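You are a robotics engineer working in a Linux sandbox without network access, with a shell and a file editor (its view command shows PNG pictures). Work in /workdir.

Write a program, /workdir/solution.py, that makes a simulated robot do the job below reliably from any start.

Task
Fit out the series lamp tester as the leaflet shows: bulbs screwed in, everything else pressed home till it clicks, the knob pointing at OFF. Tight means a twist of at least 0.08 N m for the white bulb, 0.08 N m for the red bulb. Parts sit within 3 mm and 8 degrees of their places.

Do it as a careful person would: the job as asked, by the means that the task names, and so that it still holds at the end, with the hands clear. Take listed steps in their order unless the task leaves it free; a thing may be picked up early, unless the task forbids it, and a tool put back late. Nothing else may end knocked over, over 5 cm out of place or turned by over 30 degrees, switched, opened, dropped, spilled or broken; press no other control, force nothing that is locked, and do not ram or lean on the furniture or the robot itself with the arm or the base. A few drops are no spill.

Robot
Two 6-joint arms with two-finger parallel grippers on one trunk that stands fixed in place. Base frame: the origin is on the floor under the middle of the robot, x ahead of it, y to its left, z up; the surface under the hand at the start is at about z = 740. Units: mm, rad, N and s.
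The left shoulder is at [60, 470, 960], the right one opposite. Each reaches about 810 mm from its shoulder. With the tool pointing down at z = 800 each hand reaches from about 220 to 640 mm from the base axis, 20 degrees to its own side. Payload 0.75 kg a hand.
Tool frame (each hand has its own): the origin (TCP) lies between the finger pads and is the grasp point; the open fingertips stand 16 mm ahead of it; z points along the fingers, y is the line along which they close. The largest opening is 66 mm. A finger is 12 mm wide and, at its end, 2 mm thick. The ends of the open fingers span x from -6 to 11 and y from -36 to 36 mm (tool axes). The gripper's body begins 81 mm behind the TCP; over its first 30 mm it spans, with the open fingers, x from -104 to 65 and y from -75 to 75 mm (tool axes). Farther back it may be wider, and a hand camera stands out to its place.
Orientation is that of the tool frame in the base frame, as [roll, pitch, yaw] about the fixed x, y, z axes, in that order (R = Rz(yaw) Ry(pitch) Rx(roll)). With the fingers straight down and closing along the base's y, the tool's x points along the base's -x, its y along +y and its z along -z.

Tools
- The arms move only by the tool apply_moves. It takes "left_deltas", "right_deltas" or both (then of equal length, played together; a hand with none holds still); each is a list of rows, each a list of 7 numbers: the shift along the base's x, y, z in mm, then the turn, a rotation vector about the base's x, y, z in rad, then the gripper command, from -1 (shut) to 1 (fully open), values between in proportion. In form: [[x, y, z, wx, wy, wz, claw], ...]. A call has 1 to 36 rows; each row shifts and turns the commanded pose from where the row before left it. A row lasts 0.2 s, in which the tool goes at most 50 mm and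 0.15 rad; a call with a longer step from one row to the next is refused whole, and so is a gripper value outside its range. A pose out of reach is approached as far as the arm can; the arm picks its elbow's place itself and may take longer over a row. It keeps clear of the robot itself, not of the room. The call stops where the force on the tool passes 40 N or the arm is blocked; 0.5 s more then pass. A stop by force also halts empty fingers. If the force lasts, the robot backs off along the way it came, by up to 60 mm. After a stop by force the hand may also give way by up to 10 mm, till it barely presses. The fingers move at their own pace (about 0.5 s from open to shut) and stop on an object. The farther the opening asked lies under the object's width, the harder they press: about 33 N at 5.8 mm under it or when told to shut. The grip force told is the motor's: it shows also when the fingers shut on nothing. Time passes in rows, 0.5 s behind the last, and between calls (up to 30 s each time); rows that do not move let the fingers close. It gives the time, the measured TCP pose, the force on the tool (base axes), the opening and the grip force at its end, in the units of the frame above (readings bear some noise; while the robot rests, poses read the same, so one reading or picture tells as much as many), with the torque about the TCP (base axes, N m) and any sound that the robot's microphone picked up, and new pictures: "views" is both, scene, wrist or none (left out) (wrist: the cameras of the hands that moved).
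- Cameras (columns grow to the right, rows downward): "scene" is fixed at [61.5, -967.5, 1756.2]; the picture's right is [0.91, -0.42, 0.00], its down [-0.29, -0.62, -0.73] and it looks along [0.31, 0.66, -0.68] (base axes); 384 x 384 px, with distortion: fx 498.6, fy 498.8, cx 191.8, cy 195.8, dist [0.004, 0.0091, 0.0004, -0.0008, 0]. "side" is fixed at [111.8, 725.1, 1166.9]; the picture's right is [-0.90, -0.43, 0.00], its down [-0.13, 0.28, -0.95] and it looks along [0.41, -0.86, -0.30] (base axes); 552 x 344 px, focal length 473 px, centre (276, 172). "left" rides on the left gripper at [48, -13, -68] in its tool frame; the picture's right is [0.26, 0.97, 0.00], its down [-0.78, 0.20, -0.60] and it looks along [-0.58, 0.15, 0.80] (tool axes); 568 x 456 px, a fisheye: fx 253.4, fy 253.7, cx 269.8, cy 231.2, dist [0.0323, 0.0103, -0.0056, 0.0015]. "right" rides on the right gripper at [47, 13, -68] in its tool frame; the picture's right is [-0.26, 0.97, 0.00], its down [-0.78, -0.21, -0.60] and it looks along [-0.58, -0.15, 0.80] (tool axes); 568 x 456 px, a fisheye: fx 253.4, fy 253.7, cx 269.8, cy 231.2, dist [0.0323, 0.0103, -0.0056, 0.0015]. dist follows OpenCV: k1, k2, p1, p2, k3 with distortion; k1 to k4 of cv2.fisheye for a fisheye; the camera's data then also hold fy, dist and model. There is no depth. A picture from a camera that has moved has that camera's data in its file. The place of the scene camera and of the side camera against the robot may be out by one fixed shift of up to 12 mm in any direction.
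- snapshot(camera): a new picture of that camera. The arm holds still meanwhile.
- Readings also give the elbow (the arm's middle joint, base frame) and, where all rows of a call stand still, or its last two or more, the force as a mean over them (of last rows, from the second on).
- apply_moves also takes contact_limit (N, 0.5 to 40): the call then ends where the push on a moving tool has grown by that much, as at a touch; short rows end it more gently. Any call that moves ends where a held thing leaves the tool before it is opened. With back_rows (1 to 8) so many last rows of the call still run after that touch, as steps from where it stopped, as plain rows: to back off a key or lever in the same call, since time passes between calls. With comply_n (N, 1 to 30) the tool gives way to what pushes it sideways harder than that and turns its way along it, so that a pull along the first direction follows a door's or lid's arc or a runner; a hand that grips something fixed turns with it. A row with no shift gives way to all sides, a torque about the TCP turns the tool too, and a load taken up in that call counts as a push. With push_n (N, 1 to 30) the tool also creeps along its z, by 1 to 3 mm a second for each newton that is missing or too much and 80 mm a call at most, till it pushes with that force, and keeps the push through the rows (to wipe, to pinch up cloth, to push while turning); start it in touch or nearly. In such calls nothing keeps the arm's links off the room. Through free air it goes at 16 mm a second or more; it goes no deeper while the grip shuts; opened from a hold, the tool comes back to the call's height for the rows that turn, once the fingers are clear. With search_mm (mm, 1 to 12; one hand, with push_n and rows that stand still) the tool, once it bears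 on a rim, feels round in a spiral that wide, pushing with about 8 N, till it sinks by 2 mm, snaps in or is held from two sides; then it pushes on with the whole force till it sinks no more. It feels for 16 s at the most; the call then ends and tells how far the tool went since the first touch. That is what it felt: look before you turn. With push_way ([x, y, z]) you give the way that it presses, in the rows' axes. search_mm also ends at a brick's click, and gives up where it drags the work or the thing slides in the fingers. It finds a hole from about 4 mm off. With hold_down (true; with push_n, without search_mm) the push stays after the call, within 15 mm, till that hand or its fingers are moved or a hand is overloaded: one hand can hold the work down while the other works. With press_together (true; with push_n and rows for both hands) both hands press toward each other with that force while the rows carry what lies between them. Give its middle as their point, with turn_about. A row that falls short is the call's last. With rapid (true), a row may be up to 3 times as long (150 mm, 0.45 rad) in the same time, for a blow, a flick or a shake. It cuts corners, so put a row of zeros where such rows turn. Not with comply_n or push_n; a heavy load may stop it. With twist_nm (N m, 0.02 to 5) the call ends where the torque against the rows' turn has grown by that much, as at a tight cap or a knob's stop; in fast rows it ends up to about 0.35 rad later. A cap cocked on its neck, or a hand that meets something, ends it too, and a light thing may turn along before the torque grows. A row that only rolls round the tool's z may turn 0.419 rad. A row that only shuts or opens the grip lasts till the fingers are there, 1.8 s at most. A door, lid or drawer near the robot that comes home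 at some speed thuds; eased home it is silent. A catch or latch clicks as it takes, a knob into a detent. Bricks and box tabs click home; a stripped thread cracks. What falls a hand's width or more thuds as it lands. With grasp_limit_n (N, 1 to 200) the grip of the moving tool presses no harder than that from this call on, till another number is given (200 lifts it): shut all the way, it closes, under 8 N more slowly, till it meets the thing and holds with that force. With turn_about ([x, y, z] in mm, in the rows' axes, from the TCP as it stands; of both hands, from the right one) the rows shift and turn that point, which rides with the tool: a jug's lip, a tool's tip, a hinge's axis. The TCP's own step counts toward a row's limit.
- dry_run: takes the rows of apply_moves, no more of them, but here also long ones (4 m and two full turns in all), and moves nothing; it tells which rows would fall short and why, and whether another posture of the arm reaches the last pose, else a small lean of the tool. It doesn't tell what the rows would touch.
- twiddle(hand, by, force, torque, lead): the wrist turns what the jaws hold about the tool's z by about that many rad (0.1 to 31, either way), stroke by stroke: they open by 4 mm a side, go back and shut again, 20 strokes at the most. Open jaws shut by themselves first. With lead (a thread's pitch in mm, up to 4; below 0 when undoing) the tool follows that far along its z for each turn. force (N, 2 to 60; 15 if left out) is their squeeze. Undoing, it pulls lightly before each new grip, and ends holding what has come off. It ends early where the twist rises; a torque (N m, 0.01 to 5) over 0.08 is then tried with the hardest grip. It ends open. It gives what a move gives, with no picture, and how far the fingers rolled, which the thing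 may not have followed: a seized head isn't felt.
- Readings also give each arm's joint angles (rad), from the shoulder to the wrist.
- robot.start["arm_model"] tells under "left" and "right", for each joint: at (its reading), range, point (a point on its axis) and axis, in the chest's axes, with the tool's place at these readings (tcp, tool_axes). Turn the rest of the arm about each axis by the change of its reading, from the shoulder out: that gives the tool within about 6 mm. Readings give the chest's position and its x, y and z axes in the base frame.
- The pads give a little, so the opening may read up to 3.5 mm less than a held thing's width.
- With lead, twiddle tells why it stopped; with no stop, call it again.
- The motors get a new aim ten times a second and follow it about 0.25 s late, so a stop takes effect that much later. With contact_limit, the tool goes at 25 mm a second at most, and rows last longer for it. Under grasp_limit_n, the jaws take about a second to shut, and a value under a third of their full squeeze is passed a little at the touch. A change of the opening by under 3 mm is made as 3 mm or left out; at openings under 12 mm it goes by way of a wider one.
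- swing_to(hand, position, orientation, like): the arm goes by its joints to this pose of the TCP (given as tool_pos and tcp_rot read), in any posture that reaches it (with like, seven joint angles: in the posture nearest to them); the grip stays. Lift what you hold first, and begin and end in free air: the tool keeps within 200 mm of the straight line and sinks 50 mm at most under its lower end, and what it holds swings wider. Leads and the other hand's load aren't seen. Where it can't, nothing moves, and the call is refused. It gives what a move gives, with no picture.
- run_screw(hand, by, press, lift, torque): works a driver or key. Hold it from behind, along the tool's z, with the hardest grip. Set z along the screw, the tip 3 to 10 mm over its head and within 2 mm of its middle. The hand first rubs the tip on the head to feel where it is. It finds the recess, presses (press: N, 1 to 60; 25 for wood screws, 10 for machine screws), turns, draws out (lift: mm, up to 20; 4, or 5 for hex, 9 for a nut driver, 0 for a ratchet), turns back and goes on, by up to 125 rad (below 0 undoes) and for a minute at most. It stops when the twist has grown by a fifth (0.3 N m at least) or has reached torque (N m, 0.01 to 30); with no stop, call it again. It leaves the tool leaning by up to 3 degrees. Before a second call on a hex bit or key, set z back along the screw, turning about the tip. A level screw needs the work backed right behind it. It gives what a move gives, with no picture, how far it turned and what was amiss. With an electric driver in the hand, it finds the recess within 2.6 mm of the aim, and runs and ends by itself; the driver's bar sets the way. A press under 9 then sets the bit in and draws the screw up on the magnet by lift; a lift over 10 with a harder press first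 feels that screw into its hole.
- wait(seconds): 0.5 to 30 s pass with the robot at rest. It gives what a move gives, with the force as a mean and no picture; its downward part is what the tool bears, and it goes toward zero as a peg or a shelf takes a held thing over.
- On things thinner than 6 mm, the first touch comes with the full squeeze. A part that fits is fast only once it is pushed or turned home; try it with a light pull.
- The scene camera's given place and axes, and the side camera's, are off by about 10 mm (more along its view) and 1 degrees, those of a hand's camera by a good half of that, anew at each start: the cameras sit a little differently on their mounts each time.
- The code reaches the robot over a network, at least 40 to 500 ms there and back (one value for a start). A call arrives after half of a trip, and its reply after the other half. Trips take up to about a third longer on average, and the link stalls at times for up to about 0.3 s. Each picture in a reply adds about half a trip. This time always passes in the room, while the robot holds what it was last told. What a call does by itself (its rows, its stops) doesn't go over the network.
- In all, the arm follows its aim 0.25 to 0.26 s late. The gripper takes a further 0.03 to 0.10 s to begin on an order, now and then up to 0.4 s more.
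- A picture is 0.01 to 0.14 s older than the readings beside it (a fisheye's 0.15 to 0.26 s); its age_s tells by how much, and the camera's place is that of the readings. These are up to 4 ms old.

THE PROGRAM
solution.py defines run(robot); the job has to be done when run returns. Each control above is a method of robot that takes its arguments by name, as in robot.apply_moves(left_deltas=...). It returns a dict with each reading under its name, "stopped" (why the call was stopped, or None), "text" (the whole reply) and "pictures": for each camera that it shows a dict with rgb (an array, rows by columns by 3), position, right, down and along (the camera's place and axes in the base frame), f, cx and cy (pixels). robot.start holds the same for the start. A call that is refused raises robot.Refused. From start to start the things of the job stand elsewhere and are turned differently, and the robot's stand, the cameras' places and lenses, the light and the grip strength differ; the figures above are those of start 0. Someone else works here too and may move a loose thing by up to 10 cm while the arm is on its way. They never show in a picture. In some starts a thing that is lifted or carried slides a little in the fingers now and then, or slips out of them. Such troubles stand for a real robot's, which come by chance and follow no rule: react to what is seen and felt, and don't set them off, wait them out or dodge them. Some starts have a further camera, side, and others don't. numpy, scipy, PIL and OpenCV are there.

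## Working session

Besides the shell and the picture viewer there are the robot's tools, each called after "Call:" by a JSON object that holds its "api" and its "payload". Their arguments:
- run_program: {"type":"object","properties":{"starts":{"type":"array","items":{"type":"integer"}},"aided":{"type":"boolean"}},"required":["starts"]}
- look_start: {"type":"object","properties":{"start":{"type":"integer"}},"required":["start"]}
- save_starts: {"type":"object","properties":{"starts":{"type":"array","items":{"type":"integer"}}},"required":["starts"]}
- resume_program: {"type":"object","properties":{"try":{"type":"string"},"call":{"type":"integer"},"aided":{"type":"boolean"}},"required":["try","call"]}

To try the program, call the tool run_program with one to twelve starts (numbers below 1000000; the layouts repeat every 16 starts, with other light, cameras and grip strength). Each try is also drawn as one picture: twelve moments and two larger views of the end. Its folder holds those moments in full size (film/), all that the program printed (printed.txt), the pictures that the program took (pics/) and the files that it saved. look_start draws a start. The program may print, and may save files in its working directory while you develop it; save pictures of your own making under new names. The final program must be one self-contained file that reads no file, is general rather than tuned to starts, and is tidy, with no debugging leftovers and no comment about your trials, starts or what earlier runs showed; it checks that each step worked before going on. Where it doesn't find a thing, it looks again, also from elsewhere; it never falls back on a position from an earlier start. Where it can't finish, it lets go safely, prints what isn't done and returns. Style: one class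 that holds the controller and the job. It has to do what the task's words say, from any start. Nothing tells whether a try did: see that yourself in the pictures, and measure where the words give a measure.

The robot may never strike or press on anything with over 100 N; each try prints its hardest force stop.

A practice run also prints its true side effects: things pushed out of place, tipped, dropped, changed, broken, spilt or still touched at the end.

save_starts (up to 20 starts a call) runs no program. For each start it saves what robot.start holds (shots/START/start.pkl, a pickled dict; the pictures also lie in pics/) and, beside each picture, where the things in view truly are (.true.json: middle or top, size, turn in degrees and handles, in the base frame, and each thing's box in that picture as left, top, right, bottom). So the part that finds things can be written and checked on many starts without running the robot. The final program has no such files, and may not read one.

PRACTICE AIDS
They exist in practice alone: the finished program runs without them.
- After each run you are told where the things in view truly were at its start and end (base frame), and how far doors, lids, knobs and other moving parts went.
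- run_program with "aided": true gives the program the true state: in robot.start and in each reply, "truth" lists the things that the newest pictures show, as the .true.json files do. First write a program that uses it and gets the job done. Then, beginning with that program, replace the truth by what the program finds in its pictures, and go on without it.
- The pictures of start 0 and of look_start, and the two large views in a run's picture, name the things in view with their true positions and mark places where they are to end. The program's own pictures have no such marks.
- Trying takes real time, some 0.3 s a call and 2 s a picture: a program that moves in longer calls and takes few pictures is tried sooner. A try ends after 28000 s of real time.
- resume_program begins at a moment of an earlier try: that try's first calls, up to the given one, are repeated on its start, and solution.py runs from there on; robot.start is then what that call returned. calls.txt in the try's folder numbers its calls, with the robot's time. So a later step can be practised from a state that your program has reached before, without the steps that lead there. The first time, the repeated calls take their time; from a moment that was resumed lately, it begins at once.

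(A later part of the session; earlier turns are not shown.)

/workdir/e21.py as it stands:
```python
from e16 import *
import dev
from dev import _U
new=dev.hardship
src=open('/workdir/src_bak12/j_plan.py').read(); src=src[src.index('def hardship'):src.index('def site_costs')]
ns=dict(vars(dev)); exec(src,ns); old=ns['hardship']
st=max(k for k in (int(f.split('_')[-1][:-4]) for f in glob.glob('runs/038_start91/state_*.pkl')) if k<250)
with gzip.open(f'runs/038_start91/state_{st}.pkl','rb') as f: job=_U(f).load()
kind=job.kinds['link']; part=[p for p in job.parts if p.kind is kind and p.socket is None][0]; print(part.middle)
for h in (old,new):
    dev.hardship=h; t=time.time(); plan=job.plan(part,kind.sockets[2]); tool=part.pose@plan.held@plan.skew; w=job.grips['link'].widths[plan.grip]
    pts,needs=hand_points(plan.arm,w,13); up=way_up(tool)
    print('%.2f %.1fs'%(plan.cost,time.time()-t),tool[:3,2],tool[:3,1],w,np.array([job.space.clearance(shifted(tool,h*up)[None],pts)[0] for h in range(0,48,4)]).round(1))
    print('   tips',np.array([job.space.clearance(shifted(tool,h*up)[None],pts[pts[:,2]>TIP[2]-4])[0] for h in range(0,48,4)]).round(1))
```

```bash
cd /workdir; cat src/j_plan.py src/m_job.py
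```

```text
# ---------------------------------------------------------------- planning grips

ROOM_TO_TAKE, ROOM_TO_LEAVE = 13.0, 8.0
ANYHOW = 6.0


class Grips:
    """The ways to hold a kind of part: the tool's poses in the part's frame, the widths held and the drawbacks.

    The jaws may come askew to flat or straight sides, which turn to them as they shut: `skews` are such poses of the tool."""

    def __init__(self, kind):
        poses, widths, drawbacks = [], [], []
        for axis, points in kind.pinches:
            line = np.arange(0, 40, 0.1)
            width = round(2 * line[(kind.solid.distance(points[0] + line[:, None] * axis) > 0).argmax()])
            pitch, flip, depth, k = combinations(around(48 if len(points) > 8 else 24), (-1, 1), (12, 7), np.arange(len(points)))
            R = frame(axis, EZ) @ rot_z(pitch) @ rot_x(flip * np.pi / 2)
            T = pose(R, points[k] - TIP[0] * R[..., 0] - depth[:, None] * R[..., 2])
            skin = apply(inv(T), kind.skin)
            play = np.min([finger_distance(skin, min(width + room, 66)) for room in (3, ROOM_TO_TAKE)], (0, 2))
            free = play > -1.5
            drawback = (0.015 * depth + 0.012 * np.hypot(*points[k, :2].T) + 0.002 * np.abs(points[k, 2])
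                        + 0.3 * (width > 50) + 0.3 * abs(axis[2]) + 0.4 * np.maximum(1 - play, 0))
            poses.append(T[free])
            widths.append(np.full(free.sum(), width))
            drawbacks.append(drawback[free])
        self.poses, self.widths, self.drawbacks = map(np.concatenate, (poses, widths, drawbacks))
        tilt, yaw = combinations((0, -0.25, 0.25), (0, -0.33, 0.33)) if not kind.thread else np.zeros((2, 1))
        self.skews, self.skew_costs = at(*PADS) @ pose(rot_x(tilt) @ rot_z(yaw)) @ at(*-PADS), 2 * np.hypot(1.3 * tilt, yaw)

    def shun(self, grip):
        """Make a grip that has failed, and those like it, dearer."""
        self.drawbacks = self.drawbacks + 0.6 * (np.einsum("nij,ij->n", self.poses[:, :3, :3], self.poses[grip, :3, :3]) > 2.9)


def way_up(tool):
    """The steepest way for the open hand to leave what lies between its fingers."""
    return unit(EZ - tool[..., :3, 1] * tool[..., 2:3, 1])


def hand_points(arm, width, room, thin=1):
    """Points on a hand that closes on, or opens from, this width, and the clearance that each of them needs."""
    points = np.r_[finger_points(min(width + room, 66)), finger_points(width)[:160:2], arm.body][::thin]
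    return points, np.interp(-points[:, 2], [-12, 10, 80], [0.3, 1.5, 6.0])


def hardship(arm, tools, width, room, space, heaps, thin=1, slack=0.0):
    """For each pose of the tool: how awkward it is to bring the hand there from above; infinite where it can't be.

    With slack, the fingers may graze things by so many mm, at a price."""
    cost = np.full(len(tools), np.inf)
    points, needs = hand_points(arm, width, room, thin)
    few = points[(points @ np.random.default_rng(0).normal(size=(3, 60))).argmax(0)]
    ok = np.flatnonzero((np.float32(tools[:, 2]) @ np.float32(np.c_[few, np.ones(len(few))].T)).min(1) > -slack)
    margin = arm.margin(arm.posture(tools[ok])) + 0.02 * slack
    ok, margin = ok[margin > 0], margin[margin > 0]
    margin = np.minimum(margin, arm.margin(arm.posture(shifted(tools[ok], 45 * EZ))) + 0.08 + 0.02 * slack)
    tips, up = points[points[:, 2] > TIP[2] - 4], way_up(tools[ok])
    clear = np.min([space.clearance(tools[ok], points, needs)] + [space.clearance(shifted(tools[ok], h * up), tips) for h in (12, 24, 36)], 0)
    most, least = heaps.clearance(tools[ok], points[::2])
    cost[ok] = (2.0 * np.maximum(0.2 + 0.02 * slack - margin, 0) + 0.12 * np.maximum(3 - clear, 0) + 0.6 * np.maximum(-clear, 0)
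                + 0.012 * np.clip(10 - most, 0, 40) + 0.06 * np.maximum(4 - least, 0)
                + 0.15 * (1 + tools[ok, 2, 2]) + 0.8 * np.abs(tools[ok, 2, 1]))
    cost[ok[(clear < -slack) | (margin < 0) | (least < -25)]] = np.inf
    return cost


def site_costs(arms, kind, grips, sites, room, space, heaps, thin=1, slack=0.0, skew=np.eye(4)):
    """By site, arm and grip: the least hardship over the part's like turns, and the turn that gives it."""
    costs = np.full((len(sites), len(arms), len(grips.poses), len(kind.spins)), np.inf, np.float32)
    for width in np.unique(grips.widths):
        chosen = grips.widths == width
        held = kind.spins @ (grips.poses[chosen, None] @ skew)
        for k in range(0, len(sites), 12):
            tools = sites[k:k + 12, None, None] @ held
            level = np.abs(tools[..., 2, 1]) < (0.75 if thin == 1 else 0.1)
            for a, arm in enumerate(arms):
                cost = np.full(level.shape, np.inf)
                cost[level] = hardship(arm, tools[level], width, room, space, heaps, thin, slack)
                costs[k:k + 12, a, chosen] = cost
    return costs.min(-1), costs.argmin(-1)


def first_move(start, spare, goal, drawbacks, aside=False):
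    """The cheapest way from the start to the goal over spare sites (at least one, if `aside`), given costs by (site,) arm and grip.

    Gives the arm and the grip of its first move, and the costs of the whole way by where that move ends:
    at a spare site, at the goal or, failing those, with the part put down anyhow."""
    ends, values = np.r_[spare, goal[None], np.zeros_like(goal)[None]], np.r_[np.full(len(spare), ANYHOW), 0, ANYHOW]
    for _ in range(3):
        onward = (ends + values[:, None, None]).min(0) + drawbacks + 1.0
        values[:-2] = np.minimum((spare + onward).min((1, 2)), ANYHOW)
    values[-2] = np.inf if aside else 0
    totals = ends + values[:, None, None] + start + drawbacks + 1.0
    _, arm, grip = np.unravel_index(totals.argmin(), totals.shape)
    return arm, grip, totals[:, arm, grip]


class Plan(NamedTuple):
    """The next move of a part: the cost of its whole way, the grip's number, the tool's pose in the part's frame
    once the jaws are shut and its skew before, and the sites to which the part may go, the best first."""

    cost: float
    arm: Arm
    grip: int
    held: np.ndarray
    skew: np.ndarray
    sites: list


# ---------------------------------------------------------------- the controller and the job

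TABLE_HEIGHT = 740.0
STIFFNESS = np.array([67.0, 236.0, 242.0, 90.0, 94.0, 40.0])
PLATFORM = Solid([Box(115, 0, TABLE_HEIGHT, 835, 200, 1400, BLACK)])
MOST_TURN = 0.135
EFFORT = np.array([1.0, 1.0, 1.0, 0.5, 0.5, 0.4])


class Trouble(Exception):
    """A step did not work out."""


def pointing(azimuth, lean, roll=0.0):
    """The tool's axes when it leans from straight down toward an azimuth; with no roll its camera hangs below."""
    return rot_z(azimuth) @ rot_y(np.pi - lean) @ rot_z(roll)


class Job:
    def __init__(self, robot):
        self.robot, self.now = robot, robot.start
        self.left, self.right = self.arms = [Arm(name, robot.start) for name in ("left", "right")]
        self.fixtures, self.landmarks = [(tester(), np.eye(4)), (job_board(), np.eye(4))], 2
        self.bench, self.kinds = Solid([piece for solid, _ in self.fixtures for piece in solid.pieces]), kinds()
        self.fixed = self.space = Space()
        self.heaps = Heaps(np.zeros_like(Heaps.X))
        self.grips = {name: Grips(kind) for name, kind in self.kinds.items()}
        self.parts, self.active, self.clicked, self.surveys = [], None, False, 0

    # ------------------------------------------------------------ moving

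    def reading(self, arm):
        return arm.chain.inverse(read_pose(self.now, arm.name))

    def posture(self, arm):
        return arm.true_posture(self.reading(arm))

    def tool(self, arm):
        return arm.tool(self.posture(arm))

    def gap(self, arm):
        return self.now[arm.name + "_finger_gap"]

    def send(self, arm, aims, still=0, **options):
        """Take the arm's aim through these poses of the base frame; tells why the call stopped, if it did."""
        steps = []
        for T in aims:
            step = difference(T, arm.aim)
            n = int(max(np.linalg.norm(step[:3]) / 48, np.linalg.norm(step[3:]) / 0.145)) + 1
            steps += [step / n] * n
            arm.aim = T
        rows = [[*map(float, step), arm.opening / 33 - 1] for step in steps + [np.zeros(6)] * still]
        for k in range(0, len(rows), 36):
            try:
                self.now = self.robot.apply_moves(**{arm.name + "_deltas": rows[k:k + 36]}, **options)
            except self.robot.Refused as refusal:
                arm.aim = read_pose(self.now, arm.name)
                raise Trouble(f"a move was refused ({refusal})") from refusal
            self.clicked |= "snap" in str(self.now.get("heard", ""))
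            if self.now["stopped"]:
                arm.aim, arm.way = read_pose(self.now, arm.name), np.zeros(6)
                break
        if arm.load and self.gap(arm) < arm.width / 2:
            part, arm.load = arm.load, None
            x, y = apply(self.tool(arm), arm.hold[:3, 3])[:2]
            part.put(at(x, y, floor_height(x, y) - part.kind.foot))
            raise Trouble("it slipped out of the fingers")
        return self.now["stopped"]

    def brace(self, arm):
        """Reckon the aim from where the arm has come to rest in free air."""
        q = self.reading(arm)
        arm.aim = arm.chain.forward(q + arm.chain.lag(q, arm.way))
        return q

    def follow(self, arm, postures, **options):
        """Go through true postures in free air, leading each joint by what its friction and sag hold it back."""
        if arm.margin(postures[-1]) < -0.12:
            raise Trouble("out of reach")
        last, aims = self.brace(arm), []
        for q in arm.read_posture(np.array(postures)):
            moving = np.abs(q - last) > 0.0012
            arm.way, last = np.where(moving, np.sign(q - last), arm.way), np.where(moving, q, last)
            aims.append(arm.chain.forward(last + arm.chain.lag(last, arm.way)))
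        return self.send(arm, aims, **options)

    def bear(self, arm, tools, point, forces, extra=None, **options):
        """Go through poses of the tool, with the soft joints aimed so far on that a point of it presses straight down."""
        aims = []
        for k, (tool, force) in enumerate(zip(tools, forces)):
            q = arm.posture(tool)
            levers = (apply(tool, point) - apply(arm.tool(q + 1e-4 * np.eye(6)), point))[:, 2] * 10
            arm.way = np.array([0, np.sign(force), 0, 0, 0, 0])
            q = arm.read_posture(q) + (0 if extra is None else extra[k])
            aims.append(arm.chain.forward(q + arm.chain.lag(q, arm.way) + force * levers / STIFFNESS))
        return self.send(arm, aims, **options)

    def route(self, arm, goal):
        """Postures from here to the goal, raised at the shoulder as far as it takes to stay clear; None where that doesn't help."""
        start, points, best = self.posture(arm), self.outline(arm), (-10, None)
        for lift in (0.0, 0.06, 0.12, 0.2, 0.3, 0.45, 0.6):
            up = np.array([0, -lift, 0, 0, 0, 0])
            corners = [start, start + up, goal + up, goal] if lift else [start, goal]
            path = np.concatenate([self.stride(arm, a, b) for a, b in zip(corners, corners[1:])])
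            fine = np.linspace(np.r_[[start], path[:-1]], path, 4, axis=1).reshape(-1, 6)
            clear = self.clearance(arm.tool(fine), points)
            away = np.minimum(*(np.abs(fine - end) @ EFFORT for end in (start, goal)))
            spare = (clear - np.minimum(min(clear[0], clear[-1]) - 2 + 60 * away, 20)).min()
            if spare >= 0:
                return path
            best = max(best, (spare, path), key=lambda entry: entry[0])
        return best[1]

    @staticmethod
    def stride(arm, a, b):
        T = arm.chain.forward(np.linspace(a, b, 9))
        steps = np.array([difference(B, A) for A, B in zip(T, T[1:])])
        n = 8 * max(np.linalg.norm(steps[:, :3], axis=1).max() / 38, np.linalg.norm(steps[:, 3:], axis=1).max() / 0.13)
        return np.linspace(a, b, int(max(n, np.abs(b - a).max() / 0.2)) + 2)[1:]

    def outline(self, arm):
        """Points on the hand and on what it holds."""
        load = apply(arm.hold, arm.load.kind.skin[::3]) if arm.load else np.zeros((0, 3))
        return np.r_[finger_points(self.gap(arm) if arm.load else arm.opening)[::2], arm.body, load]

    def clearance(self, tools, points):
        return np.minimum(self.space.clearance(tools, points), [0.8, 0.2] @ self.heaps.clearance(tools, points[::2]))

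    def refresh(self, *without):
        """Bring the map of what is in the way up to date."""
        self.space = Space(self.fixed.grid)
        for part in self.parts:
            if part not in without:
                part.patches = part.patches or Space.patches(*part.thing)
                self.space.add(part.patches)

    def slide(self, arm, goal, step=15.0, **options):
        """Take the tool along a straight line."""
        start = self.tool(arm)
        change = difference(goal, start)
        n = int(max(np.linalg.norm(change[:3]) / step, np.linalg.norm(change[3:]) / 0.1)) + 1
        return self.follow(arm, [arm.posture(nudged(start, change * (k + 1) / n)) for k in range(n)], **options)

    def miss(self, arm, goal, point):
        """How far a point of the tool is from where the goal has it, and the angle between the two poses."""
        tool = self.tool(arm)
        return apply(tool, point) - apply(goal, point), np.linalg.norm(difference(tool, goal)[3:])

    def settle(self, arm, goal, point, within, tries=4):
        """Correct the tool until a point of it is within so many mm (across, and in height) of its goal, or it bears on something."""
        for tried in range(tries + 1):
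            off, angle = self.miss(arm, goal, point)
            bears = self.now["stopped"] or self.now[arm.name + "_contact_force"][2] > 10
            if bears and np.linalg.norm(off) > 5:
                self.back_off(arm)
                raise Trouble("the hand met something")
            if bears or tried == tries or np.hypot(*off[:2]) < within[0] and abs(off[2]) < within[1] and angle < 0.025:
                return
            self.slide(arm, goal, still=2)

    def travel(self, arm, goal):
        if self.active is not arm and self.active is not None:
            self.park(self.active)
        self.active = arm
        path = self.route(arm, goal)
        if path is None:
            raise Trouble("there is no free way")
        if self.follow(arm, path, still=3):
            raise Trouble("the arm was stopped on its way: " + self.now["stopped"])

    def park(self, arm):
        self.active = arm
        self.travel(arm, np.array([0.0, -0.35, 1.55, 0.0, 1.5, 0.0]))
        self.active = None

    def open_to(self, arm, opening):
        arm.opening = float(np.clip(opening, 0, 66))
        self.send(arm, [], still=2)

    def squeeze(self, arm, force=200):
        arm.opening = 0.0
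        self.send(arm, [], still=2 if force > 40 else 6, grasp_limit_n=force)

    # ------------------------------------------------------------ looking

    def picture(self, arm):
        """A new picture of the resting hand's camera, and the joint readings that go with it."""
        picture = self.robot.snapshot(camera=arm.name)["pictures"][arm.name]
        return picture["rgb"], arm.chain.inverse(camera_pose(picture) @ inv(arm.given_mount))

    def scenery(self, without=None):
        return self.fixtures + [part.thing for part in self.parts if part is not without]

    def snap(self, arm):
        """Take a picture, place its camera by the bench and learn from that."""
        rgb, reading = self.picture(arm)
        camera, doubt = arm.expect(reading)
        view = View(rgb, arm.lens, camera, arm.fingers(self.gap(arm)), arm.gain)
        if arm.load:
            arm.load.put(camera @ inv(arm.mount) @ arm.hold)
        spread = np.sqrt(np.diag(doubt))
        information, view.found = locate_camera(view, self.scenery(), self.landmarks, 1.0 + spread[:3].max(), 0.003 + spread[3:].max())
        if view.found > 0.15:
            arm.learn(reading, view.camera, information)
            arm.gain = white_balance(view, self.scenery(), arm.casts)
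        view.camera = arm.camera(reading, arm.state)[0]
        return view

    def sight_tester(self, arm):
        """A picture from right over the tester; if enough of it is in sight, it has to be where it is thought to be."""
        view = self.snap(arm)
        if view.found < 0.15 and view.sees(view.project(self.fixtures[0][0].centres)).mean() > 0.2:
            raise Trouble("the tester is not where it was")
        return view

    def allow_for_sliding(self):
        """The tester may have slid on its board, which is then no landmark any more."""
        self.landmarks = 1
        for arm in self.arms:
            arm.loosen()

    def viewpoints(self, arm, target, distance):
        """Postures from which the camera sees the target beside the fingers, and the camera's directions from it."""
        azimuth, lean, roll = combinations(around(12), np.radians([8, 22, 36, 50, 64]), around(12))
        R = pointing(azimuth, lean, roll)
        ways = -R @ unit([-0.33, 0.1 * arm.side, 1.0])
        T = pose(R, target + distance * ways - R @ arm.mount[:3, 3])
        q = arm.posture(T)
        ok = np.flatnonzero((arm.margin(q) > 0.1) & (ways[:, 2] > 0.45))
        ok = ok[self.clearance(T[ok], self.outline(arm)) > 20]
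        sight = target + ways[ok, None] * np.arange(40, distance, 8.0)[:, None]
        free = self.space.distance(sight).min(1) > 6
        return q[ok[free]], ways[ok[free]], np.clip(-self.heaps.distance(sight[free]).min(1) / 20, 0, 1)

    def look(self, arm, target, distance, others=(), apart=0.7, telling=()):
        """A picture of the target, as far `apart` from the `others` and as near a `telling` way as is handy; None if there is none."""
        arm.opening = 66.0
        q, ways, hidden = self.viewpoints(arm, target, distance)
        cost = 0.12 * np.abs(q - self.posture(arm)) @ EFFORT + 0.3 * (1 - ways[:, 2]) + hidden
        for view in others:
            cost += np.maximum(apart - np.arccos(np.clip(ways @ unit(view.eye - target), -1, 1)), 0)
        if telling:
            cost -= 1.5 * (ways @ np.transpose(telling)).max(1)
        for goal in q[np.argsort(cost)[:24:3]]:
            if self.route(arm, goal) is not None:
                self.travel(arm, goal)
                return self.snap(arm)
        return None

    def look_round(self, arm, target, distance, count, apart=0.7):
        views = []
        for _ in range(count):
            views += filter(None, [self.look(arm, np.array(target, float), distance, views, apart)])
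        return views
```

```bash
cd /workdir; cat src/o_take.py; cat e16.py
```

```text
    # ------------------------------------------------------------ taking and leaving

    def spare_spots(self, part):
        """Places on the bare table in front of the board with room for a part."""
        others = np.array([other.middle for other in self.parts if other is not part] + [1e3 * EZ])
        for side in (-220, -75, 75, 220):
            x, y = combinations(np.arange(-230, -160, 10), side + np.arange(-70, 71, 10))
            spots = np.c_[x, y, 0 * x]
            room = np.minimum(np.linalg.norm(spots[:, None] - others, axis=-1).min(1) - 25, self.heaps.distance(spots))
            best = (np.minimum(room, 90) - 0.25 * np.hypot(x + 190, (y - side) / 2)).argmax()
            if room[best] > part.kind.size + 10:
                yield spots[best]

    def spare_sites(self, part):
        """Poses in which a part could rest at those places."""
        kind = part.kind
        sites = [pose(rot_z(around(1 if len(kind.spins) > 2 and T[2, 2] > 0.9 else 12)), spot) @ T
                 for spot in self.spare_spots(part) for T in kind.stands]
        return np.concatenate(sites + [np.zeros((0, 4, 4))])

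    def start_costs(self, part, askew):
        """By skew, arm and grip: the hardship of taking a part where it lies, and the like turn of it that goes with that."""
        grips = self.grips[part.kind.name]
        found = [site_costs(self.arms, part.kind, grips, part.pose[None], ROOM_TO_TAKE, self.space, self.heaps, slack=1.5, skew=skew)
                 for skew in grips.skews[:None if askew else 1]]
        costs, turns = (np.concatenate(values) for values in zip(*found))
        return costs + grips.skew_costs[:len(costs), None, None], turns

    def plan(self, part, socket, aside=False):
        """The next move of a part toward its socket."""
        kind, grips = part.kind, self.grips[part.kind.name]
        self.refresh(part)
        entered = shifted(socket, kind.sink / 4 * EZ)
        (goal,), _ = site_costs(self.arms, kind, grips, entered[None], ROOM_TO_LEAVE, self.space, self.heaps, slack=0.5)
        for askew in (False, True):
            starts, turns = self.start_costs(part, askew)
            sites = self.spare_sites(part)[:None if askew else 0]
            spare, _ = site_costs(self.arms, kind, grips, sites, ROOM_TO_TAKE, self.space, self.heaps, 3)
            a, g, costs = first_move(starts.min(0), spare, goal, grips.drawbacks, aside)
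            if costs.min() < 2.3:
                break
        k = starts[:, a, g].argmin()
        return Plan(costs.min(), self.arms[a], g, kind.spins[turns[k, a, g]] @ grips.poses[g], grips.skews[k],
                    [[*sites, socket][i] for i in np.argsort(costs[:-1])[:6] if costs[i] < costs[-1]])

    def blocker(self, part):
        """The loose part, if there is one, without which another would be far easier to take."""
        def ease(*without):
            self.refresh(part, *without)
            return (self.start_costs(part, True)[0] + self.grips[part.kind.name].drawbacks).min()

        near = [other for other in self.parts if other is not part and other.socket is None and self.open_sockets(other.kind)
                and np.linalg.norm(other.middle - part.middle) < 110]
        costs = [ease() - 1.5] + [ease(other) for other in near]
        return [None, *near][np.argmin(costs)]

    def grasp(self, part, plan):
        """Close the hand on the part."""
        arm, grip, width = plan.arm, plan.held @ plan.skew, self.grips[part.kind.name].widths[plan.grip]
        tool = part.pose @ grip
        up = way_up(tool)
        arm.opening = min(width + ROOM_TO_TAKE, 66)
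        self.refresh()
        self.travel(arm, arm.posture(shifted(tool, 45 * up)))
        view = self.snap(arm)
        T, found = fine_pose([view], part.kind.solid, part.pose, self.scenery(part), prior=weights(0.7, 0.02))
        like = resemblance([view], part.kind, T[None], self.scenery(part))[0]
        log(self, "before the grip", difference(T, part.pose), found, like, view.found)  #DBG
        if found < 0.08 or like < -0.5 * (found > 0.4):
            raise Trouble("it is no longer where it was")
        self.refresh(part)
        tool = T @ grip
        self.slide(arm, shifted(tool, 20 * up), still=2)
        self.settle(arm, shifted(tool, 20 * up), TIP, (1.5, 4), 2)
        self.slide(arm, tool, 7, still=2)
        self.settle(arm, tool, TIP, (1.5, 1.5))
        log(self, "at the grip", *self.miss(arm, tool, TIP))  #DBG
        if np.linalg.norm(self.miss(arm, tool, TIP)[0]) > 6:
            raise Trouble("the fingers did not get round it")
        self.squeeze(arm)
        log(self, "gap", self.gap(arm), width)  #DBG
        if not -6 < self.gap(arm) - width < 3:
            self.open_to(arm, max(width, self.gap(arm)) + ROOM_TO_TAKE)
            raise Trouble("the fingers did not close on it")
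        arm.load, arm.hold, arm.width, arm.origin = part, inv(self.tool(arm)) @ tool @ inv(plan.held), width, T
        arm.rival_holds = [inv(self.tool(arm)) @ T] * bool(self.gap(arm) > width + 0.5)

    def pick(self, part, plan):
        self.grasp(part, plan)
        self.back_off(plan.arm, still=3)
        self.check_load(plan.arm, self.snap(plan.arm), 2.5)

    def check_load(self, arm, view, doubt=1.0):
        """See how the part lies in the hand; if it seems to have slid, its former hold stays in mind."""
        part, tool = arm.load, view.camera @ inv(arm.mount)
        part.put(held_pose(view, part.kind, tool, [arm.hold] + arm.rival_holds[:2], self.scenery(part), doubt))
        log(self, "in hand", difference(inv(tool) @ part.pose, arm.hold), view.found, wrong(self, part.kind, part.pose))  #DBG
        if np.abs(difference(part.pose, tool @ arm.hold) * [1, 1, 1, 30, 30, 30]).max() > 3:
            arm.rival_holds.append(arm.hold)
        arm.hold = inv(tool) @ part.pose

    def target_for(self, arm, site, height=0.0):
        """How awkward it is to bring the part, as it is held, to so high over a site, and the site in the handiest of its like turns."""
        sites = site @ arm.load.kind.spins
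        cost = hardship(arm, self.carrying(arm, sites, height), arm.width, ROOM_TO_LEAVE, self.space, self.heaps, slack=2.0)
        return cost.min(), sites[cost.argmin()]

    def carrying(self, arm, site, height):
        """The tool's pose that has the held part so high over a site."""
        return shifted(site, height * EZ) @ inv(arm.hold)

    def offset(self, arm, site):
        """Where the held part's foot is, from its place at a site."""
        foot = arm.load.kind.foot * EZ
        return apply(self.tool(arm) @ arm.hold, foot) - apply(site, foot)

    def let_go(self, arm):
        """Open the hand and lift it off."""
        tool, part, arm.load = self.tool(arm), arm.load, None
        part.put(tool @ arm.hold)
        for room in (24, 16, 11, ROOM_TO_LEAVE):
            if self.space.clearance(tool[None], *hand_points(arm, arm.width, room))[0] > 1.5:
                break
        self.open_to(arm, arm.width + room)
        self.back_off(arm)
        self.refresh()

    def back_off(self, arm, **options):
        tool = self.tool(arm)
        self.slide(arm, shifted(tool, 45 * way_up(tool)), 12, **options)

    def ease(self, arm, point):
        """Stop pressing, and stay."""
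        forces = np.r_[self.now[arm.name + "_contact_force"][2] - 10:0:-6, 0]
        self.bear(arm, [self.tool(arm)] * len(forces), point, forces, still=1)

    def set_down(self, arm, site):
        """Put the held part down gently."""
        self.travel(arm, arm.posture(self.carrying(arm, site, 30)))
        self.check_load(arm, self.snap(arm))
        point = arm.hold[:3, 3]
        if not self.slide(arm, self.carrying(arm, site, 8), 6, still=2):
            self.brace(arm)
            self.bear(arm, [self.carrying(arm, site, height) for height in (5, 2, 0, -2)], point, [0.1] * 4, still=2)
        log(self, "set down", site[:3, 3], self.offset(arm, site))  #DBG
        self.ease(arm, point)
        self.let_go(arm)

    def put_aside(self, arm):
        """Set the held part down wherever that is handiest, and as low as the grip allows; it may tip over from there."""
        part = arm.load
        self.refresh(part)
        R = pointing(*combinations(around(12), np.radians(np.arange(0, 65, 8)), (0, np.pi))) @ arm.hold[:3, :3]
        heights = np.concatenate([lift - (R[:, 2] @ part.kind.skin.T).min(1) for lift in (0, 4)])
        sites = np.concatenate([pose(np.r_[R, R], spot + heights[:, None] * EZ) for spot in self.spare_spots(part)] + [arm.origin[None]])
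        cost = hardship(arm, sites @ inv(arm.hold), arm.width, ROOM_TO_LEAVE, self.space, self.heaps, 2, 1.0) + 0.15 * sites[:, 2, 3]
        cost[-1] = 100
        self.set_down(arm, sites[cost.argmin()])

    def lower(self, arm):
        """Set the held part down on whatever is right under it."""
        tools = shifted(self.tool(arm), np.outer(np.arange(0, -400, -2), EZ))
        self.slide(arm, tools[(self.space.clearance(tools, self.outline(arm)) > 2).argmin()], still=2)
        self.let_go(arm)

    def move(self, part, plan, socket):
        """Carry a part one stage on its way; tells whether it now stands in its socket."""
        arm = plan.arm
        log(self, "plan", part.kind.name, plan.cost, arm.name, (part.pose @ plan.held @ plan.skew)[:3, 2], "skew" * int(plan.skew[1, 1] < 0.99), [site is socket for site in plan.sites[:2]])  #DBG
        if not np.isfinite(plan.cost):
            raise Trouble("there is no way to take it")
        try:
            self.pick(part, plan)
            for site in plan.sites:
                cost, target = self.target_for(arm, site, (site is socket) * part.kind.sink / 2)
                if np.isfinite(cost):
                    (self.insert if site is socket else self.set_down)(arm, target)
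                    return site is socket
            log(self, "TROUBLE: put down anyhow")  #DBG
            self.put_aside(arm)
            return False
        except Trouble:
            self.grips[part.kind.name].shun(plan.grip)
            raise

    def bring(self, part, socket):
        """Move a part toward its socket, or what hems it in out of the way; tells whether it now stands in its socket."""
        plan = self.plan(part, socket)
        other = self.blocker(part) if plan.cost > 3.5 else None
        if other is None:
            return self.move(part, plan, socket)
        if self.inspect(other):
            self.move(other, self.plan(other, self.open_sockets(other.kind)[0], aside=True), None)
        return False
"""the red bulb against the leaflet's corner"""
from dev import *
from dev import _U
import gzip
def load(run,name):
    n=None
    lines=open(f'runs/{run}/log.txt').read().split('\n')
    k=[i for i,l in enumerate(lines) if l.startswith('== '+name)][0]
    n=int(lines[k-1].split()[1])
    with gzip.open(f'runs/{run}/state_{n}.pkl','rb') as f: job=_U(f).load()
    new=kinds()
    for key,kind in job.kinds.items(): kind.pinches=new[key].pinches
    job.grips={name:Grips(kind) for name,kind in job.kinds.items()}
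    return job
if __name__=='__main__':
  for run in ('038_start91','038_start107'):
    job=load(run,'red bulb'); kind=job.kinds['red bulb']; part=[p for p in job.parts if p.kind is kind][0]
    print(part.pose.round(2), len(job.grips['red bulb'].poses))
    mid=(kind.top+kind.foot)/2
    for az in (-0.6,-0.3,0,0.3,0.6):
        T=pose(rot_z(az+np.pi/2))@kind.stands[0]
        if T[0,2]<0: T=pose(rot_z(np.pi))@T
        c=apply(T,mid*EZ); T=shifted(T,np.array([753-561,243-86,0])-c*[1,1,0]); part.put(T)
        t=time.time(); plan=job.plan(part,kind.sockets[0])
        print(az,T[:3,3],T[:3,2],'cost %.2f'%plan.cost,(T@plan.held)[:3,2],apply(plan.held,PADS),'heap',job.heaps.clearance(T[None],kind.skin).ravel(),'%.1fs'%(time.time()-t))
```

```bash
cd /workdir; sed -i 's/part=\[p for p in job.parts if p.kind is kind and p.socket is None\]\[0\]; print(part.middle)/part=min([p for p in job.parts if p.kind is kind and p.socket is None],key=lambda p:np.hypot(*(p.middle[:2]-[-116,-267]))); print(part.middle,[(p.kind.name,p.middle.round()) for p in job.parts if np.linalg.norm(p.middle-part.middle)<70])/' e21.py; python3 e21.py; grep -n "link" runs/038_start91/log.txt | head -30; ls runs/038_start91/state_*
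```

```text
[-112.95 -273.32   15.19] [('fuse', array([ -91., -254.,   33.])), ('link', array([-113., -273.,   15.]))]
2.99 2.2s [ 0.23  0.08 -0.97] [ 0.42 -0.91  0.03] 24 [2.8 4.  4.1 3.8 3.2 3.  2.8 2.1 2.9 3.5 4.8 7.6]
   tips [2.8 6.8 7.8 6.6 5.9 5.3 4.6 3.9 3.5 3.5 4.8 7.6]
2.99 2.2s [ 0.23  0.08 -0.97] [ 0.42 -0.91  0.03] 24 [2.8 4.  4.1 3.8 3.2 3.  2.8 2.1 2.9 3.5 4.8 7.6]
   tips [2.8 6.8 7.8 6.6 5.9 5.3 4.6 3.9 3.5 3.5 4.8 7.6]
34:#148 t314 inspected [('knob', 0.76), ('link', 0.22)]  (err [-0. -0. -0.] tilt 3/0 yaw 48/50) | F [-5.8 -5.5  1. ] 65.9  
55:== link [-12. -45.] MB 296 cpu 28
56:#191 t397 inspected [('link', 0.48)]  (err [-0.  0.  1.] tilt 92/90) | F [ 2.6  3.1 -2. ] 65.9  
57:#191 t397 plan link 2.52 right [-0.02  0.03 -1.  ]  [False, False] | F [ 2.6  3.1 -2. ] 65.9  
64:#211 t439 inspected [('link', 0.49)]  (err [-0.  0.  1.] tilt 89/90) | F [ 2.7  1.3 -2.6] 65.9  
65:#211 t439 plan link 1.41 left [-0.01 -0.7  -0.71]  [True] | F [ 2.7  1.3 -2.6] 65.9  
84:== link [-47. -45.] MB 296 cpu 44
85:#250 t530 inspected [('link', 0.44)]  (err [-0. -0.  1.] tilt 91/90) | F [-2.2 -3.1  0.8] 65.9  
86:#250 t530 plan link 2.95 right [ 0.22  0.13 -0.97]  [False, False] | F [-2.2 -3.1  0.8] 65.9  
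90:#266 t564 inspected [('link', 0.6)]  (err [-0. -0.  1.] tilt 93/90) | F [0.7 0.4 1.5] 65.9  
91:#266 t564 plan link 3.04 right [ 0.21  0.15 -0.97]  [False, False] | F [0.7 0.4 1.5] 65.9  
98:#286 t614 inspected [('link', 0.51)]  (err [-1.  0.  0.] tilt 89/90) | F [-6.4  6.   0.3] 65.9  
99:#286 t614 plan link 1.53 left [-0.23 -0.1  -0.97]  [True] | F [-6.4  6.   0.3] 65.9  
118:== link [-82. -45.] MB 296 cpu 64
119:#326 t688 inspected [('link', 0.74)]  (err [-0. -1. -0.] tilt 92/90) | F [-2.1 -0.3  0.9] 65.9  
120:#326 t688 plan link 4.14 right [ 0.64 -0.27 -0.72] skew [False, False] | F [-2.1 -0.3  0.9] 65.9  
125:#337 t714 inspected [('link', 0.72)]  (err [-1.  0.  0.] tilt 91/90) | F [-6.1 -1.5  0.4] 65.5  
126:#337 t714 plan link 3.96 right [ 0.66 -0.28 -0.69] skew [False, False] | F [-6.1 -1.5  0.4] 65.5  
131:#348 t739 inspected [('link', 0.64)]  (err [-0.  0. -0.] tilt 92/90) | F [-7.  -1.4  0.6] 65.9  
132:#348 t739 plan link 4.46 right [ 0.24  0.46 -0.85] skew [False, False] | F [-7.  -1.4  0.6] 65.9  
139:#371 t784 inspected [('link', 0.52)]  (err [-1. -0.  0.] tilt 89/90) | F [-6.1  5.7  0.6] 65.9  
140:#371 t784 plan link 1.54 left [ 0.    0.03 -1.  ]  [True] | F [-6.1  5.7  0.6] 65.9  
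runs/038_start91/state_143.pkl
runs/038_start91/state_187.pkl
runs/038_start91/state_245.pkl
runs/038_start91/state_321.pkl
runs/038_start91/state_398.pkl
runs/038_start91/state_464.pkl
runs/038_start91/state_532.pkl
runs/038_start91/state_574.pkl
runs/038_start91/state_616.pkl
runs/038_start91/state_656.pkl
runs/038_start91/state_74.pkl
runs/038_start91/state_778.pkl
```

```bash
cd /workdir; cat src/p_fit.py src/z_run.py
```

```text
    # ------------------------------------------------------------ fitting

    def wiggle(self, arm, tool, point, reach, force=1, turns=8):
        """Lead a point that bears on something round a spiral, mostly by the wrist."""
        q, nimble = arm.posture(tool), np.array([0.1, 0, 0, 1, 1, 0])[:, None]
        slopes = (apply(arm.tool(q + 1e-4 * np.eye(6)), point) - apply(tool, point))[:, :2] * 1e4
        sideways = unit(slopes[0])
        t = np.linspace(0, 1, int(4.25 * turns) + 1)[1:, None]
        spiral = 1.6 * np.sin(2 * turns * np.pi * t) * sideways + np.cos(2 * turns * np.pi * t) * sideways[::-1] * [1, -1]
        spiral *= reach * (0.4 + 0.6 * t) * (t < 0.95)
        swing = spiral @ np.linalg.solve(slopes.T @ (nimble * slopes) + 30 * np.eye(2), (nimble * slopes).T)
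        return self.bear(arm, [tool] * len(t), point, [force] * len(t), swing, still=2)

    def feel_in(self, arm, site):
        """Feel the held part into the mouth of its socket; tells whether it went in, and not down beside it."""
        kind = arm.load.kind
        self.slide(arm, self.carrying(arm, site, kind.sink + 6), still=3)
        self.check_load(arm, self.sight_tester(arm))
        foot = apply(arm.hold, kind.foot * EZ)
        self.settle(arm, self.carrying(arm, site, kind.sink + 4), foot, (1.5, 3), 2)
        self.brace(arm)
        way_in = [self.carrying(arm, site, kind.sink - depth) for depth in (-1, 1, 3)]
        self.bear(arm, way_in, foot, [0.1, 0.1, 1], still=2)
        log(self, "touch", self.offset(arm, site))  #DBG
        for reach in (4, 5, 6, None):
            off = self.offset(arm, site)
            sunk = off[2] < kind.sink - 2.5
            if sunk and np.hypot(*off[:2]) < 3.5:
                return True
            if sunk or not reach:
                break
            self.wiggle(arm, way_in[-1], foot, reach)
            log(self, "wiggled", self.offset(arm, site))  #DBG
        self.ease(arm, foot)
        return False

    def insert(self, arm, site):
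        """Put the held part into its socket, as far as the grip can push it, and let go."""
        kind, self.clicked = arm.load.kind, False
        self.travel(arm, arm.posture(self.carrying(arm, site, kind.sink + 25)))
        self.check_load(arm, self.sight_tester(arm))
        if not any(self.feel_in(arm, site) for _ in range(2)):
            self.allow_for_sliding()
            raise Trouble("it didn't find its socket")
        tool = shifted(self.carrying(arm, site, 0), self.offset(arm, site) * [1, 1, 0])
        self.push(arm, tool, apply(arm.hold, kind.foot * EZ), (7,) if kind.thread else (7, 11, 15))
        off = self.offset(arm, site)
        log(self, "eased", off)  #DBG
        if not self.clicked and np.hypot(*off[:2]) - min(off[2], 2.5) > (4.0 if kind.thread else 2.4):
            raise Trouble("it went past its socket")
        self.let_go(arm)

    def push(self, arm, tool, point, forces):
        """Press straight down, harder and harder, until it clicks; gives the height at which the point ended."""
        force = 0
        for wanted in forces:
            if self.clicked:
                break
            felt = self.now[arm.name + "_contact_force"][2] if force else 4
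            last, force = force, min(force + max(wanted - felt, 1), wanted + 4)
            stopped = self.bear(arm, [tool] * 2, point, [(last + force) / 2, force], still=3)
            log(self, "push", wanted, force, *self.miss(arm, tool, point))  #DBG
            if not stopped and wanted > 20 and not self.clicked:
                stopped = self.wiggle(arm, tool, point, 0.3 * wanted - 3.5, force, 2)
                log(self, "rocked", *self.miss(arm, tool, point))  #DBG
            off = self.miss(arm, tool, point)[0]
            if stopped or np.hypot(*off[:2]) > 8 or off[2] < -3.5:
                break
        height = self.miss(arm, tool, point)[0][2]
        self.ease(arm, point)
        return height

    def press_home(self, part, socket):
        """Press on a part that stands in its socket with the shut fingertips; gives how far it still stood out."""
        kind, R = part.kind, pointing(*combinations(around(24), np.radians([0, 10, 20, 30, 38, 46, 54]), around(8)))
        ends = np.concatenate([finger_corners(0, side)[0] for side in (-1, 1)])
        low = np.exp(-2 * (R[:, 2] @ (ends - TIP).T))
        tips = low @ ends / low.sum(1, keepdims=True)
        tools = pose(R, apply(socket, kind.top * EZ) - np.einsum("nij,nj->ni", R, tips))
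        self.refresh(part)
        costs = np.array([hardship(arm, tools, 0, 0, self.space, self.heaps, 2) + 0.2 * (arm is not self.active) for arm in self.arms])
        a, k = np.unravel_index((costs + 0.6 * R[:, 2, 2]).argmin(), costs.shape)
        if not np.isfinite(costs[a, k]):
            raise Trouble("it can't be pressed")
        arm, tool, tip = self.arms[a], tools[k], tips[k]
        proud = np.clip(part.middle[2] - socket[2, 3], 3, kind.sink)
        log(self, "press with", arm.name, R[k, :, 2], costs[a, k], proud)  #DBG
        self.refresh()
        arm.opening = 0.0
        self.travel(arm, arm.posture(shifted(tool, (proud + 19) * EZ)))
        view = self.sight_tester(arm)
        T, _ = fine_pose([view], kind.solid, shifted(socket, proud * EZ), self.scenery(part), (8, 5, 3), weights(1.5, 0.06))
        lean = np.clip(T[:3, 2] * (kind.top - kind.foot), -4, 4) * [1, 1, 0]
        self.slide(arm, shifted(tool, (proud + 7) * EZ), still=2)
        self.settle(arm, shifted(tool, (proud + 7) * EZ), tip, (1.2, 3), 3)
        self.brace(arm)
        self.bear(arm, [shifted(tool, height * EZ) for height in np.linspace(proud + 4, 1, 3)], tip, [0.1, 0.1, 1], still=1)
        log(self, "tip on", *self.miss(arm, tool, tip), "lean", lean)  #DBG
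        height = self.push(arm, shifted(tool, -lean), tip, (10, 14, 18, 22, 26, 30, 33))
        self.back_off(arm)
        return height

    def stroke_for(self, part):
        """The arm, and the poses of its tool along the longest handy clockwise stroke round a bulb."""
        lean, roll, azimuth = combinations(np.radians(np.arange(0, 75, 6)), (0, np.pi), -around(60))
        R = pointing(azimuth, lean, roll)
        tools, best = pose(R, part.middle - R @ PADS), (-np.inf,)
        self.refresh(part)
        for arm in self.arms:
            costs = np.maximum(*(hardship(arm, shifted(tools, z * EZ), 45, 14, self.space, self.heaps, 2) for z in (0, -part.kind.thread)))
            costs, q = costs.reshape(-1, 60), arm.posture(tools).reshape(-1, 60, 6)
            costs[np.abs(q - np.roll(q, -1, 1)).max(-1) > 0.4] = np.inf
            for n in range(4, 32):
                runs = (np.arange(60)[:, None] + np.arange(n)) % 60
                worth = np.log(n) - 2.5 * costs[:, runs].max(-1)
                row, first = np.unravel_index(worth.argmax(), worth.shape)
                best = max(best, (worth.max(), arm, tools[60 * row + runs[first]]), key=lambda entry: entry[0])
        if not np.isfinite(best[0]):
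            raise Trouble("it can't be turned")
        self.refresh()
        return best[1:]

    def stroke(self, arm, tools, force, **options):
        """Hold the globe lightly, turn it, let go and swing back; tells whether the twist stopped the hand."""
        self.settle(arm, tools[0], PADS, (1.5, 2), 2)
        self.squeeze(arm, force)
        if not 38 < self.gap(arm) < 48:
            self.open_to(arm, 59)
            raise Trouble("the fingers did not close on it")
        stopped = self.follow(arm, arm.posture(tools[1:]), still=1, **options)
        log(self, "turned", *self.miss(arm, tools[-1], PADS))  #DBG
        self.open_to(arm, 59)
        self.allow_for_sliding()
        done = np.linalg.norm(tools[:, :3, :3] - self.tool(arm)[:3, :3], axis=(1, 2)).argmin()
        self.follow(arm, arm.posture(tools[done::-1]), still=3)
        return bool(stopped)

    def screw_in(self, part, socket):
        """Turn a bulb that stands in its holder until it is down and the twist has risen."""
        kind, heights = part.kind, []
        part.put(shifted(socket, min(part.middle[2] - socket[2, 3], 0) * EZ))
        arm, tools = self.stroke_for(part)
        tools, per_turn = shifted(tools, -part.middle), 60 / (len(tools) - 1)
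        log(self, "strokes", arm.name, len(tools), tools[0, :3, 2])  #DBG
        arm.opening = 59.0
        self.travel(arm, arm.posture(shifted(tools[0], part.middle + 40 * EZ)))
        self.sight_tester(arm)
        self.slide(arm, shifted(tools[0], part.middle), still=3)
        stopped = False
        for count in range(int(5 * per_turn) + 3):
            view = self.sight_tester(arm)
            T, found = fine_pose([view], kind.solid, part.pose, self.scenery(part), prior=weights(np.array([1, 1, 3]), 0.02))
            part.put(shifted(socket, (T[2, 3] - socket[2, 3]) * EZ))
            heights.append(T[2, 3] - socket[2, 3] + kind.thread)
            log(self, "bulb at", T[:3, 3] - socket[:3, 3], found, view.found, wrong(self, kind, T))  #DBG
            still = count >= per_turn and heights[-1 - int(per_turn)] - heights[-1] < 0.8
            if found < 0.12 or still and heights[-1] > 2.5:
                raise Trouble("it doesn't go down its thread")
            if heights[-1] < 2.5 and (stopped or still):
                self.stroke(arm, shifted(tools[:7], part.middle), 12)
                self.back_off(arm)
                return
            stopped = self.stroke(arm, shifted(tools, part.middle - (heights[-1] > 4) * EZ), 10, twist_nm=0.18)
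        raise Trouble("it doesn't get tight")

    def sits(self, part, place, across, height, lean):
        """Whether a part's foot is within so many mm of a place, it leans by less than an angle and, if keyed, isn't turned."""
        kind, T = part.kind, inv(place) @ part.pose
        foot = apply(T, kind.foot * EZ) - kind.foot * EZ
        keyed = kind.turnable or (T @ kind.spins)[:, 0, 0].max() > np.cos(MOST_TURN)
        return keyed and np.hypot(*foot[:2]) < across and foot[2] < height and angle_between(T[:3, 2], EZ) < lean

    def fasten(self, part, socket):
        """Screw in a part that stands in its socket, or press it till it clicks."""
        if part.kind.thread:
            return self.screw_in(part, socket)
        for _ in range(2):
            if self.clicked or self.press_home(part, socket) < -3.5:
                break
        if not self.clicked:
            raise Trouble("it doesn't click home")

    def check_seat(self, part, home):
        """See that a part sits at home; gives the angle by which a knob is turned from there."""
        kind, views = part.kind, []
        for _ in range(4):
            part.put(home)
            self.refresh()
            views += filter(None, [self.look(self.active, part.middle, 170, views, 1.0)])
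            if len(views) > 1:
                others = self.scenery(part)
                T, found = fine_pose(views, kind.solid, true_twin(views, kind, home, others) if kind.mark else home, others)
                part.put(aimed(views, kind, T))
                log(self, "confirm", difference(part.pose, home) * [1, 1, 1, 57, 57, 57], found, resemblance(views, kind, T[None], others)[0], wrong(self, kind, part.pose))  #DBG
                if found > 0.12 and self.shown(part, views, -0.1) and self.sits(part, home, 3, 3, 0.2):
                    angle = kind.turnable * np.arctan2(part.pose[1, 0], part.pose[0, 0])
                    part.put(home @ pose(rot_z(angle)))
                    return angle
        raise Trouble("it doesn't sit in its place")

    def turn(self, part, angle):
        """Turn the knob on its shaft."""
        target = part.pose @ pose(rot_z(angle))
        plan = self.plan(part, target)
        if not any(site is target for site in plan.sites):
            raise Trouble("it can't be turned")
        self.grasp(part, plan)
        with suppress(Trouble):
            self.slide(plan.arm, self.carrying(plan.arm, target, 0), still=3)
        if plan.arm.load:
            self.let_go(plan.arm)

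    def confirm(self, part, socket):
        """Count a part as fitted once it is seen in its place. The knob, which lags behind the fingers, is turned till it points at OFF."""
        for limit in np.linspace(0.07, 0.12, 10):
            angle = self.check_seat(part, shifted(socket, -part.kind.thread * EZ))
            if abs(angle) < limit:
                part.socket = socket
                return
            self.turn(part, np.clip(-1.4 * angle, -0.8, 0.8))
        raise Trouble("it doesn't point at OFF")

    # ------------------------------------------------------------ the job

    def recover(self):
        """After a trouble: get the hand clear and empty."""
        arm = self.active
        for put_down in (self.put_aside, self.put_aside, self.lower, self.let_go) if arm else ():
            try:
                if self.clearance(self.tool(arm)[None], self.outline(arm))[0] < 15 and put_down != self.let_go:
                    self.back_off(arm)
                if arm.load:
                    put_down(arm)
                return
            except Trouble as trouble:  #ANON
                log(self, "while recovering:", trouble)  #DBG
                continue

    def fit(self, kind, socket):
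        """Fill one socket. A part that was pressed in vain is taken out again, to be looked at afresh."""
        troubles, pressed, self.clicked = [], False, False
        for _ in range(16):
            try:
                part = self.choose(kind, socket)
                standing = self.sits(part, socket, 4.5, kind.sink - 1.5, 0.3)
                if standing and pressed and not self.clicked:
                    self.move(part, self.plan(part, socket, aside=True), None)
                elif standing or self.bring(part, socket):
                    pressed = not kind.thread
                    self.fasten(part, socket)
                    return self.confirm(part, socket)
            except Trouble as trouble:
                log(self, "TROUBLE", trouble)  #DBG
                troubles.append(trouble)
                if len(troubles) == 8:
                    break
                self.recover()
        raise Trouble(f"the {kind.name} could not be fitted: " + ", ".join(dict.fromkeys(map(str, troubles))))

    def look_over(self):
        """Tell whether all that was fitted is still there; what isn't counts as loose again."""
        self.refresh()
        views = self.look_round(self.active, (0, 0, PLATE), 290, 3)
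        gone = [part for part in self.parts if not self.shown(part, views, -0.25)]
        log(self, "looked over", np.array([resemblance(views, p.kind, p.pose[None], self.scenery(p))[0] for p in self.parts]))  #DBG
        for part in gone:
            part.socket = None
        return not gone

    def fit_out(self):
        """Fit the parts in the leaflet's order."""
        if not self.surveys:  #DBG
            self.get_ready()  #DBG
            self.survey()  #DBG
        #REAL self.get_ready()
        #REAL self.survey()
        for _ in range(3):
            for kind in self.kinds.values():
                for socket in self.open_sockets(kind):
                    checkpoint(self)  #DBG
                    print("==", kind.name, socket[:2, 3], MB())  #DBG
                    self.fit(kind, socket)
            if self.look_over():
                return

    def work(self):
        """Do the job, leave the hands empty and clear, and tell what isn't done."""
        try:
            self.fit_out()
        except Trouble as trouble:
            print(f"Stopped: {trouble}.")
        finally:
            self.recover()
            with suppress(Trouble):
                self.park(self.active or self.left)
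            undone = [kind.name for kind in self.kinds.values() for _ in self.open_sockets(kind)]
            print("Not done: " + ", ".join(undone) if undone else "The tester is fitted out.")


def run(robot):
    Job(robot).work()
```

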